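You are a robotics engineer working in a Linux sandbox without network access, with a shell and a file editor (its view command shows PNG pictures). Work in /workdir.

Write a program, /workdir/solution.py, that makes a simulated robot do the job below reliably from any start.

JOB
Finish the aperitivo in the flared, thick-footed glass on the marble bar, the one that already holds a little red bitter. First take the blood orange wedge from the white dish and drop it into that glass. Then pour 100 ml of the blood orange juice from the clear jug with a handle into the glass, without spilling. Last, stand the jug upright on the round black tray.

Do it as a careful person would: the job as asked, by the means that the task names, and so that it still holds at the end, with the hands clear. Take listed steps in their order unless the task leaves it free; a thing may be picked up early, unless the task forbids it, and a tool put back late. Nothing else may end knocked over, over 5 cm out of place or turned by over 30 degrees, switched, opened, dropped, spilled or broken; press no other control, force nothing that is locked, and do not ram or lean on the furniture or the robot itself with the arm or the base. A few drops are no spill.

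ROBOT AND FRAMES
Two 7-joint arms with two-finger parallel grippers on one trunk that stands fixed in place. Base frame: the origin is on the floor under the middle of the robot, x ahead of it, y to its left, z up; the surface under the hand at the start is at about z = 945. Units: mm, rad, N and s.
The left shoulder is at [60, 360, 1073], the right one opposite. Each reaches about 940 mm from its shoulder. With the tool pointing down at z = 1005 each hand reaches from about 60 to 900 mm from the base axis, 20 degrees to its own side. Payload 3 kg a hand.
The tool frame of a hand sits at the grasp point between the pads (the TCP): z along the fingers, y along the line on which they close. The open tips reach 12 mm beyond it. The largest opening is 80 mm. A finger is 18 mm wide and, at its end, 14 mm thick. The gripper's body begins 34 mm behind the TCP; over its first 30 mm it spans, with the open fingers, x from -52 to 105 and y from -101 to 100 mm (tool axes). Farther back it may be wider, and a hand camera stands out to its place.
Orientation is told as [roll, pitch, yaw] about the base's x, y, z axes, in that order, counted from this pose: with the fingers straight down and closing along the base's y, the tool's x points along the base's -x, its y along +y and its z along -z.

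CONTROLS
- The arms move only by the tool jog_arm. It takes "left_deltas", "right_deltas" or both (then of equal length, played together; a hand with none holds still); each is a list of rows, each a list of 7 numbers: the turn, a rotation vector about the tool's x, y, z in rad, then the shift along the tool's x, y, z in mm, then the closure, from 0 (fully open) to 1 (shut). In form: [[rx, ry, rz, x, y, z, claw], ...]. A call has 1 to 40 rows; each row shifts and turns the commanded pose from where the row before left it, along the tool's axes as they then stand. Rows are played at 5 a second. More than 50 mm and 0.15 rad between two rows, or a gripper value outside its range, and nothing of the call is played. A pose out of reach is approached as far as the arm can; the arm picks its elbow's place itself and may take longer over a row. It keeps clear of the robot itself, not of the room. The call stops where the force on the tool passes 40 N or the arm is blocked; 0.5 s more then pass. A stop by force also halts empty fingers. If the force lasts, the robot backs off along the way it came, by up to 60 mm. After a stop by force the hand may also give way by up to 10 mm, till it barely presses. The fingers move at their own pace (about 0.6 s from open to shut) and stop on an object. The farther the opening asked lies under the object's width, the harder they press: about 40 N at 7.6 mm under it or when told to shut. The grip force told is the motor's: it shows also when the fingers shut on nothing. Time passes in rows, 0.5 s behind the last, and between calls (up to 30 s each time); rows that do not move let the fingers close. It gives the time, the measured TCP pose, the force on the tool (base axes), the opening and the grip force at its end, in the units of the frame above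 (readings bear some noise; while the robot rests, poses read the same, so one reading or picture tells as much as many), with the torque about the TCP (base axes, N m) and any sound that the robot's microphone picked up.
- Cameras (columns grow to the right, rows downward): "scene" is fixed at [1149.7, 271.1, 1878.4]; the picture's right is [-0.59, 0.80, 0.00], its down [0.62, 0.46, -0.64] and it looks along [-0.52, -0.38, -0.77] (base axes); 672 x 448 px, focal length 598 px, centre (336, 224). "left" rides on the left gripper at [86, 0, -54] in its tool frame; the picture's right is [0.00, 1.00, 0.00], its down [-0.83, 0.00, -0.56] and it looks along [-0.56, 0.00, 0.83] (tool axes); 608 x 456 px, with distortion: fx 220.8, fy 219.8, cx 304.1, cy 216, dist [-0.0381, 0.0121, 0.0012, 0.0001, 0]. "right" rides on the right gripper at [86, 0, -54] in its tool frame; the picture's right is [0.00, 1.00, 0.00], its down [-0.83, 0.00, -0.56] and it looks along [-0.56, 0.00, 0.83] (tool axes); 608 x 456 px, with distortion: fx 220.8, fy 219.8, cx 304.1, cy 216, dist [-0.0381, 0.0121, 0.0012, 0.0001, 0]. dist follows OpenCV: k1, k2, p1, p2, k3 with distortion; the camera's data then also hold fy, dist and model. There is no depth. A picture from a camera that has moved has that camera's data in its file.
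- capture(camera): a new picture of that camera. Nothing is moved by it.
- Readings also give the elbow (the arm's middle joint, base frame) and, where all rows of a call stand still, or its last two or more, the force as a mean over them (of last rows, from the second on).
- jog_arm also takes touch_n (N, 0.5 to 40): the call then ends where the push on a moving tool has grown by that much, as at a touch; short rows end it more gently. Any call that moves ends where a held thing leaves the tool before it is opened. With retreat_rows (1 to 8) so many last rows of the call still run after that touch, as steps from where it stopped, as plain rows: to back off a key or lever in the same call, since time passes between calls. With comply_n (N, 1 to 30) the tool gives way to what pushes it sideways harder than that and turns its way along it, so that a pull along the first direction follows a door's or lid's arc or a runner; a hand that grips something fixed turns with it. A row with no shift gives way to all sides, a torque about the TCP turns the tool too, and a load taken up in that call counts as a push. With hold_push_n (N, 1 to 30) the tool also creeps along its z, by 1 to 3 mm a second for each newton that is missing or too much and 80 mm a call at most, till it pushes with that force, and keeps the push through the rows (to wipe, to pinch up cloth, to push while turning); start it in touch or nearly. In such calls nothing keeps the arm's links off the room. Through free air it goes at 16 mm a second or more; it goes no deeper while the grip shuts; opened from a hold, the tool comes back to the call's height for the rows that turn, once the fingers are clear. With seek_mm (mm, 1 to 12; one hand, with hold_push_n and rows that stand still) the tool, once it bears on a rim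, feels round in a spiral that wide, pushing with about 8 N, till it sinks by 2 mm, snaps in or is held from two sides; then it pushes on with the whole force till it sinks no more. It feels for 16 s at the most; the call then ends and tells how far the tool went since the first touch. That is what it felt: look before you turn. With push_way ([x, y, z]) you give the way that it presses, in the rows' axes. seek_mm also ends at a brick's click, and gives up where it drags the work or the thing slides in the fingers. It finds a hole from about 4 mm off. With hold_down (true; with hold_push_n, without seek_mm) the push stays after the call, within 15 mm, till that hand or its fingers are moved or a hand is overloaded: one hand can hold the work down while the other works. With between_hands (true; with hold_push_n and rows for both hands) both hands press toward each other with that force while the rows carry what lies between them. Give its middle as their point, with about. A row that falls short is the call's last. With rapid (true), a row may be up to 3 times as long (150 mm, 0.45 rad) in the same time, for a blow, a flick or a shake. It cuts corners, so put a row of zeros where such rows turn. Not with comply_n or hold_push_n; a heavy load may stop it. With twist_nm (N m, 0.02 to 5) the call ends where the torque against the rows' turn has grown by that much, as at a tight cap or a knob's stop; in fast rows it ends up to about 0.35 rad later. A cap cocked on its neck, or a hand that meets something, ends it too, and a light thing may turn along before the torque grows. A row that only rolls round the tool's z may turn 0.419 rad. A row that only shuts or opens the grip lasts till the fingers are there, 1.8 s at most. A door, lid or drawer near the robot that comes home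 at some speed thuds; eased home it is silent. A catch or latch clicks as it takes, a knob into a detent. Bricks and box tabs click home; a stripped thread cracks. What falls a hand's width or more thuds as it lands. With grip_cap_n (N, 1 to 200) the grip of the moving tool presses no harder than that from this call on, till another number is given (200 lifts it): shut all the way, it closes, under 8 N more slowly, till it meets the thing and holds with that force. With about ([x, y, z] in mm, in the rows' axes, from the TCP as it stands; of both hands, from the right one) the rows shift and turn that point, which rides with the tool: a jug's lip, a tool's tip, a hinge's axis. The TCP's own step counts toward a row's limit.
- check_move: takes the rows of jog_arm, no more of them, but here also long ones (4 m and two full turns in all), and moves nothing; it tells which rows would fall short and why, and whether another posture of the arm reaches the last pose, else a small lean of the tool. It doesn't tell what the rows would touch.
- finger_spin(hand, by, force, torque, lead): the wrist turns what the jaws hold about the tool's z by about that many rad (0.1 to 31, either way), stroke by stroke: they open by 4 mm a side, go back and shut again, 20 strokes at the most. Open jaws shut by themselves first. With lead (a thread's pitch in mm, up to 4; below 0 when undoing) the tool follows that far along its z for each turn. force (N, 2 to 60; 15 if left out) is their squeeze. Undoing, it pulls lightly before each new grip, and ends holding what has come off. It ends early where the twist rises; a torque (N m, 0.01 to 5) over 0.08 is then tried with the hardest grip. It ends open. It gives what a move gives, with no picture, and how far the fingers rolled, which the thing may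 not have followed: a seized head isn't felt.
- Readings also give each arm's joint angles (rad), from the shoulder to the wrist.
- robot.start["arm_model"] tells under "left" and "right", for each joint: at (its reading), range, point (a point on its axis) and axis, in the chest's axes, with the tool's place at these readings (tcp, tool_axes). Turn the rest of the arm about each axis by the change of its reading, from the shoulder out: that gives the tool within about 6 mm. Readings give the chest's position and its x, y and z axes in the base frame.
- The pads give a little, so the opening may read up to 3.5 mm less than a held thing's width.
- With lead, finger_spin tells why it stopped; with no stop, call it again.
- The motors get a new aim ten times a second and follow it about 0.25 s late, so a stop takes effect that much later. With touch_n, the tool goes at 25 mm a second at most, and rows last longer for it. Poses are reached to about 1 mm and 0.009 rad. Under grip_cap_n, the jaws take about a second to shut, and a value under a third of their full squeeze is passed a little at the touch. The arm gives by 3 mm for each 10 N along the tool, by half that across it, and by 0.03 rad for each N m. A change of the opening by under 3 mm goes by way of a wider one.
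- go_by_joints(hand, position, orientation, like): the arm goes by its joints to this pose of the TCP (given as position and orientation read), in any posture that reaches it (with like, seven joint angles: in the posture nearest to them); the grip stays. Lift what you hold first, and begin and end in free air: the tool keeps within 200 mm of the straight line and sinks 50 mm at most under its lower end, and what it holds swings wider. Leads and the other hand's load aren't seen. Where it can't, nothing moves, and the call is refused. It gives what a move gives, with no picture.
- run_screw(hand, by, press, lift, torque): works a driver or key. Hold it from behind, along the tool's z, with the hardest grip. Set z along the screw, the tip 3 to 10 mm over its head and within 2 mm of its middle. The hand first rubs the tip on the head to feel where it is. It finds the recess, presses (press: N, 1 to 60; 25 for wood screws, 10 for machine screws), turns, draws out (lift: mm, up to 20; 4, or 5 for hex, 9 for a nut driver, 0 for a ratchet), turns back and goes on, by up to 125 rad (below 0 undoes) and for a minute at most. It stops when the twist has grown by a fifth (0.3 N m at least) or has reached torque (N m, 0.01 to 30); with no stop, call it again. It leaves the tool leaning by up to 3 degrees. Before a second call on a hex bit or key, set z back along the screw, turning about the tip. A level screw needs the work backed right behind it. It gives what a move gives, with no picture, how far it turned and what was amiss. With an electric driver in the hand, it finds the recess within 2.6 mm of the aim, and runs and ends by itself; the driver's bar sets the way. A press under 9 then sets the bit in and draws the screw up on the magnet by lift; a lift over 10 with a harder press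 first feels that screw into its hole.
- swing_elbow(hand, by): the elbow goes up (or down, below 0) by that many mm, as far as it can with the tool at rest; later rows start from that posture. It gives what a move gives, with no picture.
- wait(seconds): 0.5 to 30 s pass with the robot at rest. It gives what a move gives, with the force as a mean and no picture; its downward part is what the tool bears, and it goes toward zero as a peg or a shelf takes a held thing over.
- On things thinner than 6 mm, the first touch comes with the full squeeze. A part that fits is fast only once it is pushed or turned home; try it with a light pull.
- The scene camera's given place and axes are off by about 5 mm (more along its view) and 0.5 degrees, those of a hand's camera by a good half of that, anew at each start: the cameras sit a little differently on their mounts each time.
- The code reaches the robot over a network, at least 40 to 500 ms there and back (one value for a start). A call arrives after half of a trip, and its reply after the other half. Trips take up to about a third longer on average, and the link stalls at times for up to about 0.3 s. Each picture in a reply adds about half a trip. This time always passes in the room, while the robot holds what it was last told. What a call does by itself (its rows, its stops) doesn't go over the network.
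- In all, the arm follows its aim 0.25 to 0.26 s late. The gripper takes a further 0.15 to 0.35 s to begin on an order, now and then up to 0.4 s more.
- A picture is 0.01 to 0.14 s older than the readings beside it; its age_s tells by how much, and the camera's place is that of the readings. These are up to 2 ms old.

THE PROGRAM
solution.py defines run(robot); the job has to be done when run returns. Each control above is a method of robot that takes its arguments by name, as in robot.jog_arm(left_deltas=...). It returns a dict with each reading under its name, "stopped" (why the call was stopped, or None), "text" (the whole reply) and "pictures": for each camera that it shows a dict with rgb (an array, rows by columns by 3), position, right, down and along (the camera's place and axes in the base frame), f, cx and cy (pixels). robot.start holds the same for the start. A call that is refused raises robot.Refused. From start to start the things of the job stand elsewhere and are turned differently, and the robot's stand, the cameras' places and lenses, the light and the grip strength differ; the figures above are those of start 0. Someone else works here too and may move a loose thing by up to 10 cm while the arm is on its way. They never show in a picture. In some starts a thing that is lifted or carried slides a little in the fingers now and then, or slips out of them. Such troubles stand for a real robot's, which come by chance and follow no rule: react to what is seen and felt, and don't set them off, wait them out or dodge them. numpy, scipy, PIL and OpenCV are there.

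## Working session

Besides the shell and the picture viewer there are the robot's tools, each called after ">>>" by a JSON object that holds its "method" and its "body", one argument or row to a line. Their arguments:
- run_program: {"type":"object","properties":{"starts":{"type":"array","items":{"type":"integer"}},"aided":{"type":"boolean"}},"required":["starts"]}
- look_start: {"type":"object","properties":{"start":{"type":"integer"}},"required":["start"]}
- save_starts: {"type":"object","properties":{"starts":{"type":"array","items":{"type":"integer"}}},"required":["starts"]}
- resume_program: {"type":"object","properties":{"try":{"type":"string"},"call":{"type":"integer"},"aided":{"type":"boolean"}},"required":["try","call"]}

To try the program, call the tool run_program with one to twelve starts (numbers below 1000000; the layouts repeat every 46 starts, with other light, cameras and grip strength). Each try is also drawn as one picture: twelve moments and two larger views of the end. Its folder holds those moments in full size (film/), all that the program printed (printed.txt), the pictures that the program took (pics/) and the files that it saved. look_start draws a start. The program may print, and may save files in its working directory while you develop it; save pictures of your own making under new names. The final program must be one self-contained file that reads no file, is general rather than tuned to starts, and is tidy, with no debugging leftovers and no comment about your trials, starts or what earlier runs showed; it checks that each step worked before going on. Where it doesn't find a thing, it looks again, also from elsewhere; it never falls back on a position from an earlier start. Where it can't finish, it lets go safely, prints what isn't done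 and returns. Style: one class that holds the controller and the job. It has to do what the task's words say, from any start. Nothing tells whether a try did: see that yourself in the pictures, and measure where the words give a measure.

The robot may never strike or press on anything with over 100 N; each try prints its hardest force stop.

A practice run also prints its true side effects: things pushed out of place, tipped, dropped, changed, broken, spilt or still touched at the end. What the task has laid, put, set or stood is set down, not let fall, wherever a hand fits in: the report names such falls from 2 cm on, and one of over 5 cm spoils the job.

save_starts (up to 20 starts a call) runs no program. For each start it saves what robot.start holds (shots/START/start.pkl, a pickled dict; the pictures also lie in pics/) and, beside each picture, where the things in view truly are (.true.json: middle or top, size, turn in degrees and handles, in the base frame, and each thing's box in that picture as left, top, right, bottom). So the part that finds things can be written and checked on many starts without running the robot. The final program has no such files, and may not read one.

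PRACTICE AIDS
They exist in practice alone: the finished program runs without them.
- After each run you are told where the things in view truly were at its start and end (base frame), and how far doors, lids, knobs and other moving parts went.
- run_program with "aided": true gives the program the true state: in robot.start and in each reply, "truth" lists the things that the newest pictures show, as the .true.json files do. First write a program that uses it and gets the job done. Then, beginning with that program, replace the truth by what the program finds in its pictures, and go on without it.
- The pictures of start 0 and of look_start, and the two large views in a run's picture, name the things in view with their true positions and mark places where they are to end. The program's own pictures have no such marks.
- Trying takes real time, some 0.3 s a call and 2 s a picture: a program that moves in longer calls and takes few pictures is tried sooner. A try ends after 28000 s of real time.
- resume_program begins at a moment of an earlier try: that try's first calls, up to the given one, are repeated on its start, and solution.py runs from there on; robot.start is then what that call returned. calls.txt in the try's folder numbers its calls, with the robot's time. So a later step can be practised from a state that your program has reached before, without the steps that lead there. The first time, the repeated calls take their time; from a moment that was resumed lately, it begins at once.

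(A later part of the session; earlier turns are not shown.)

View /tmp/a.png

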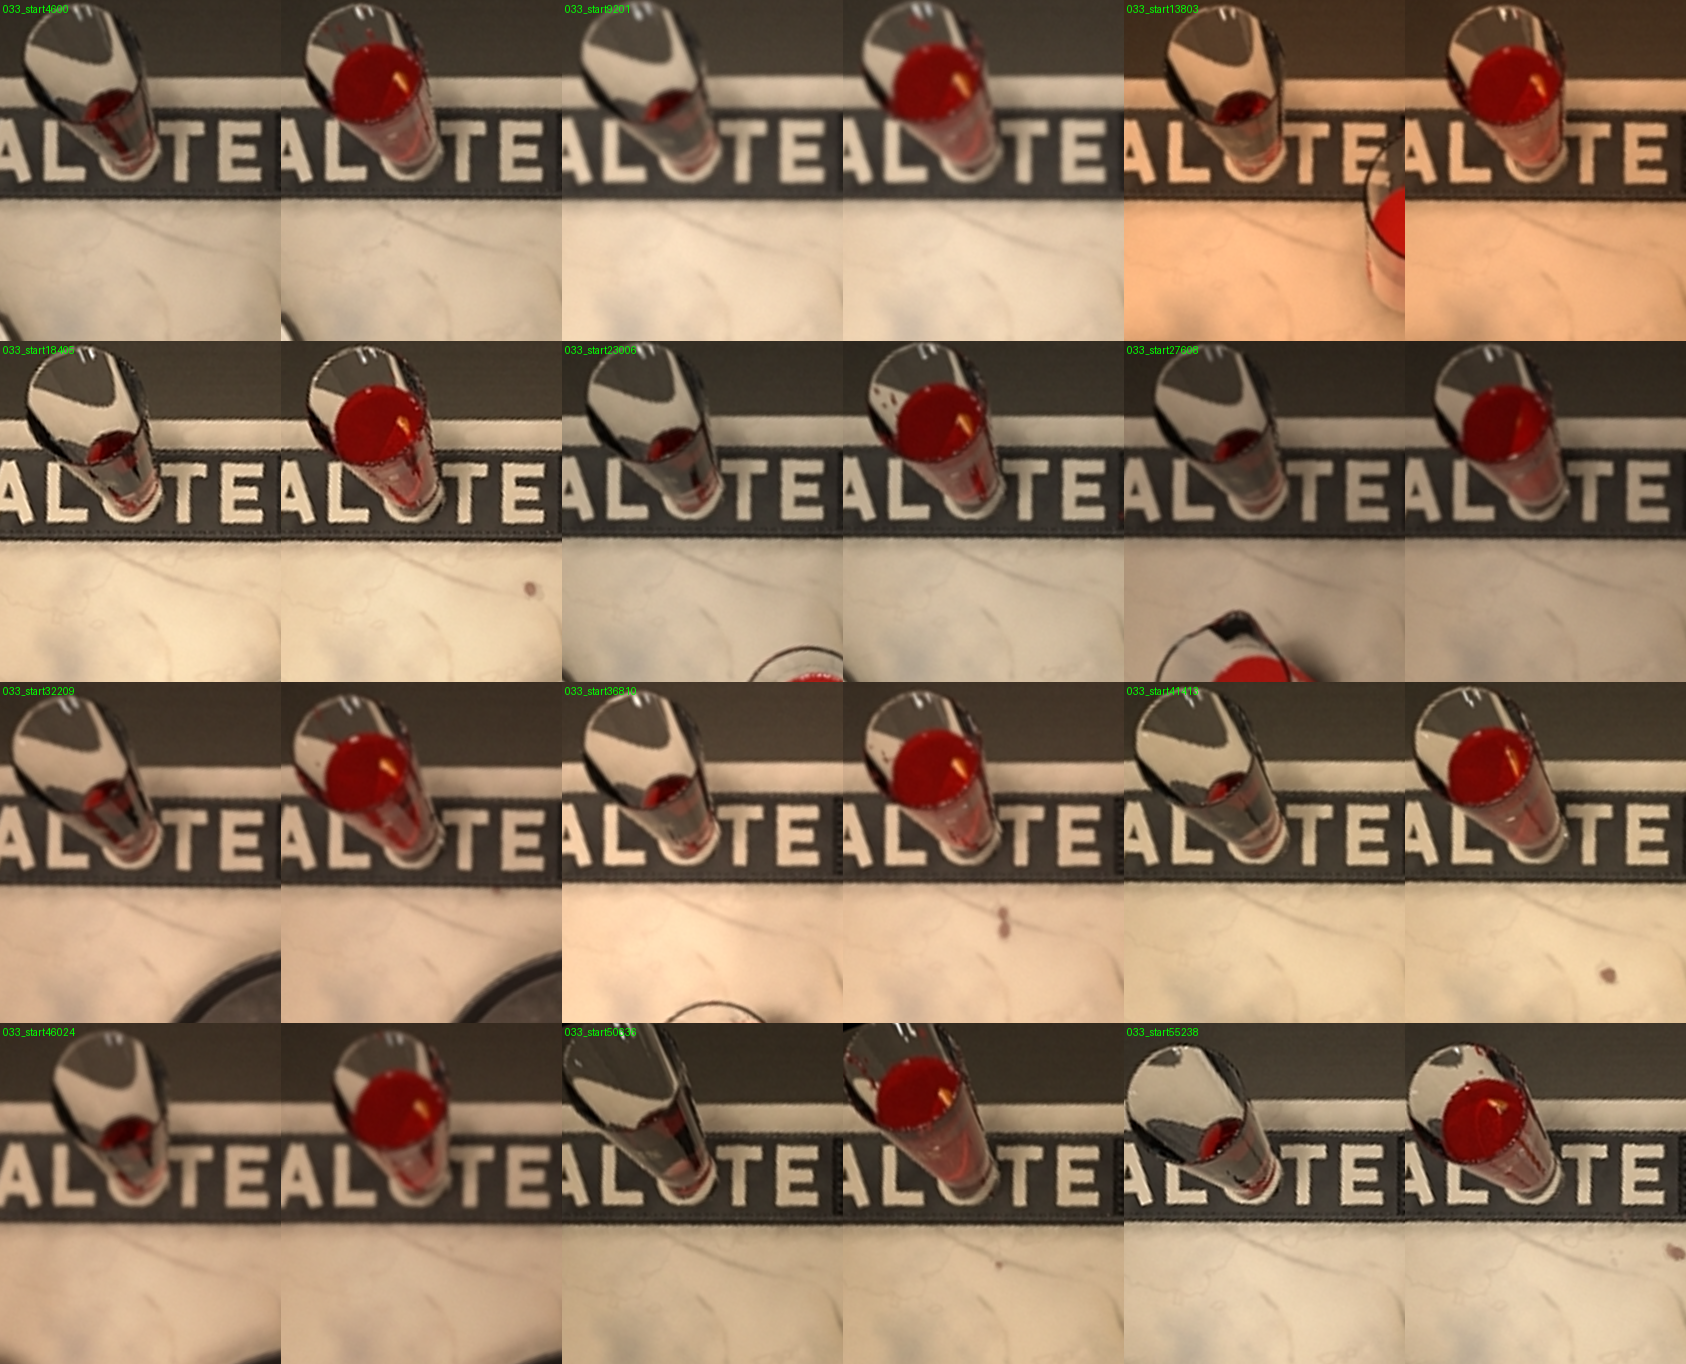

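View /tmp/e0.png

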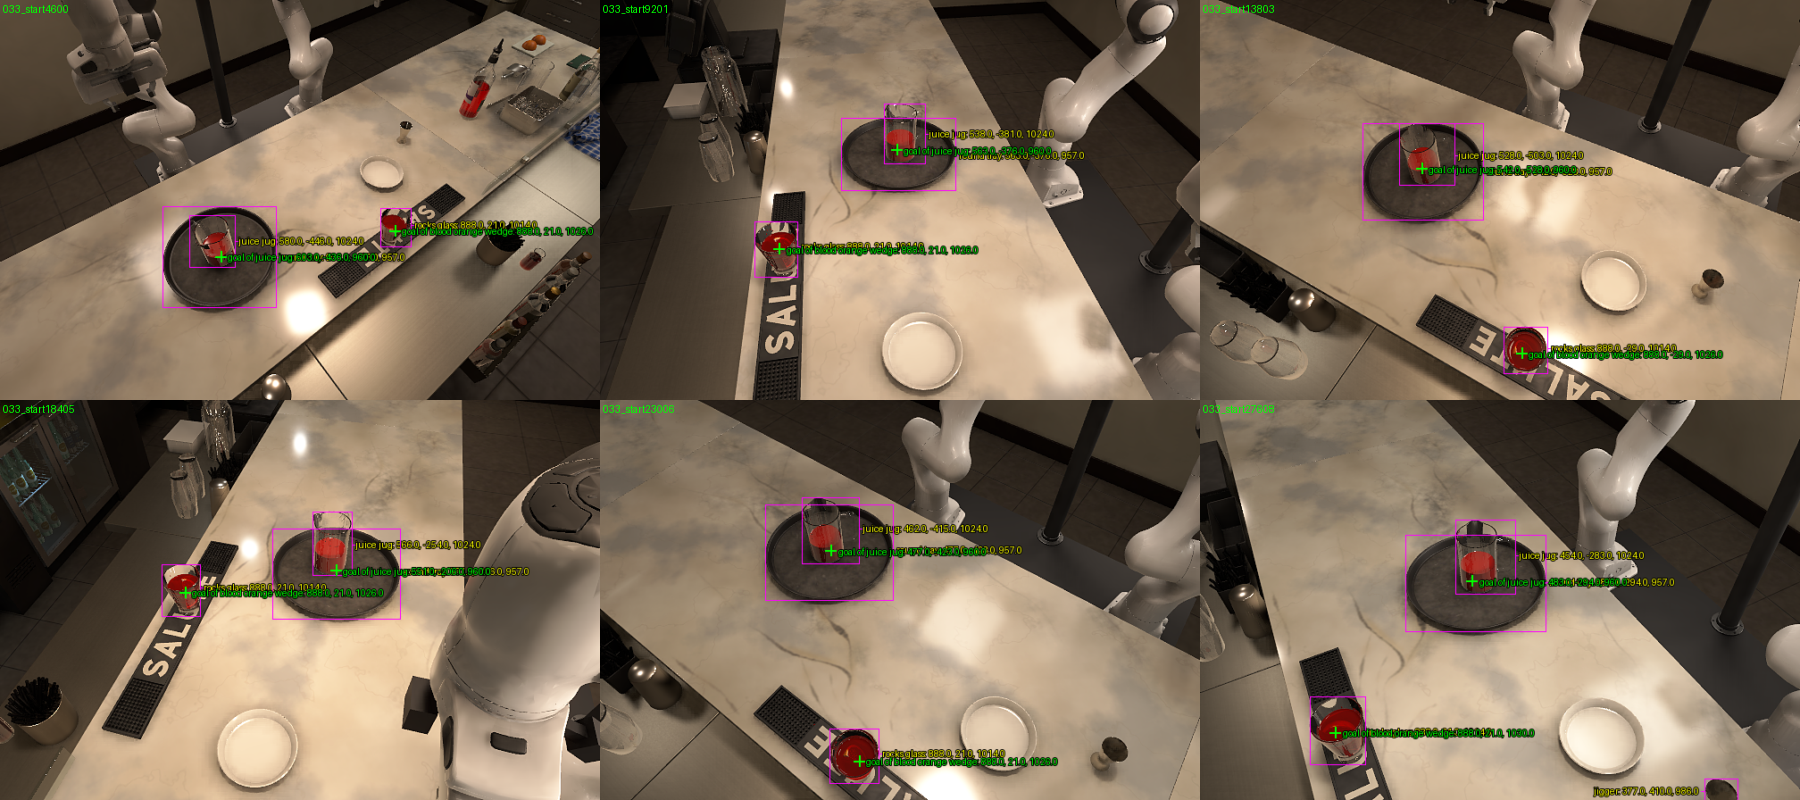

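View /tmp/e1.png

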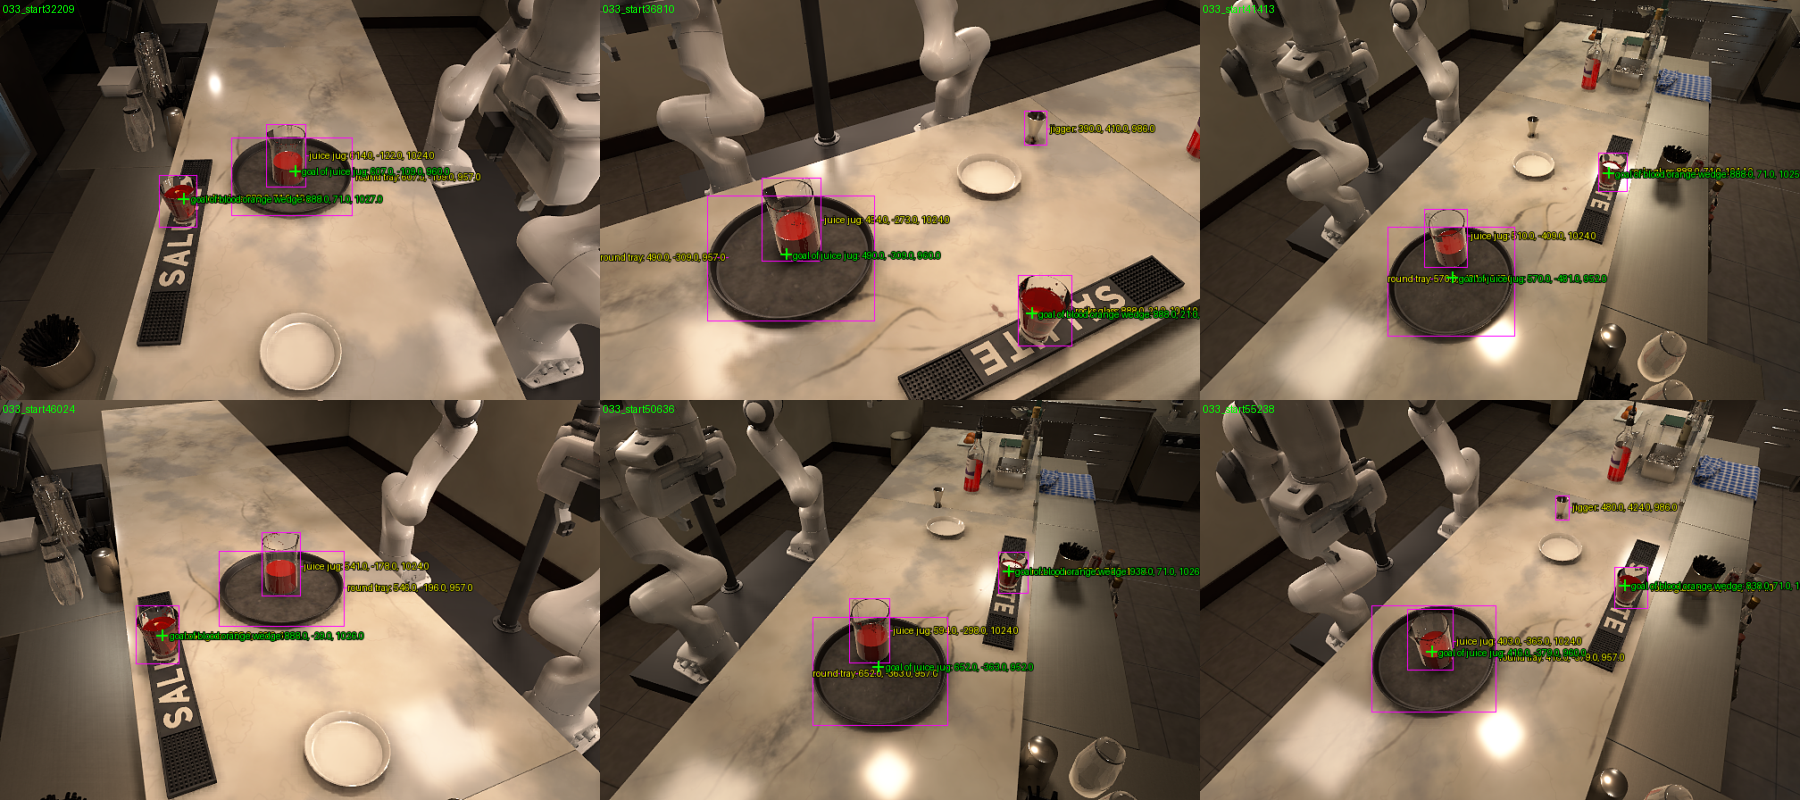

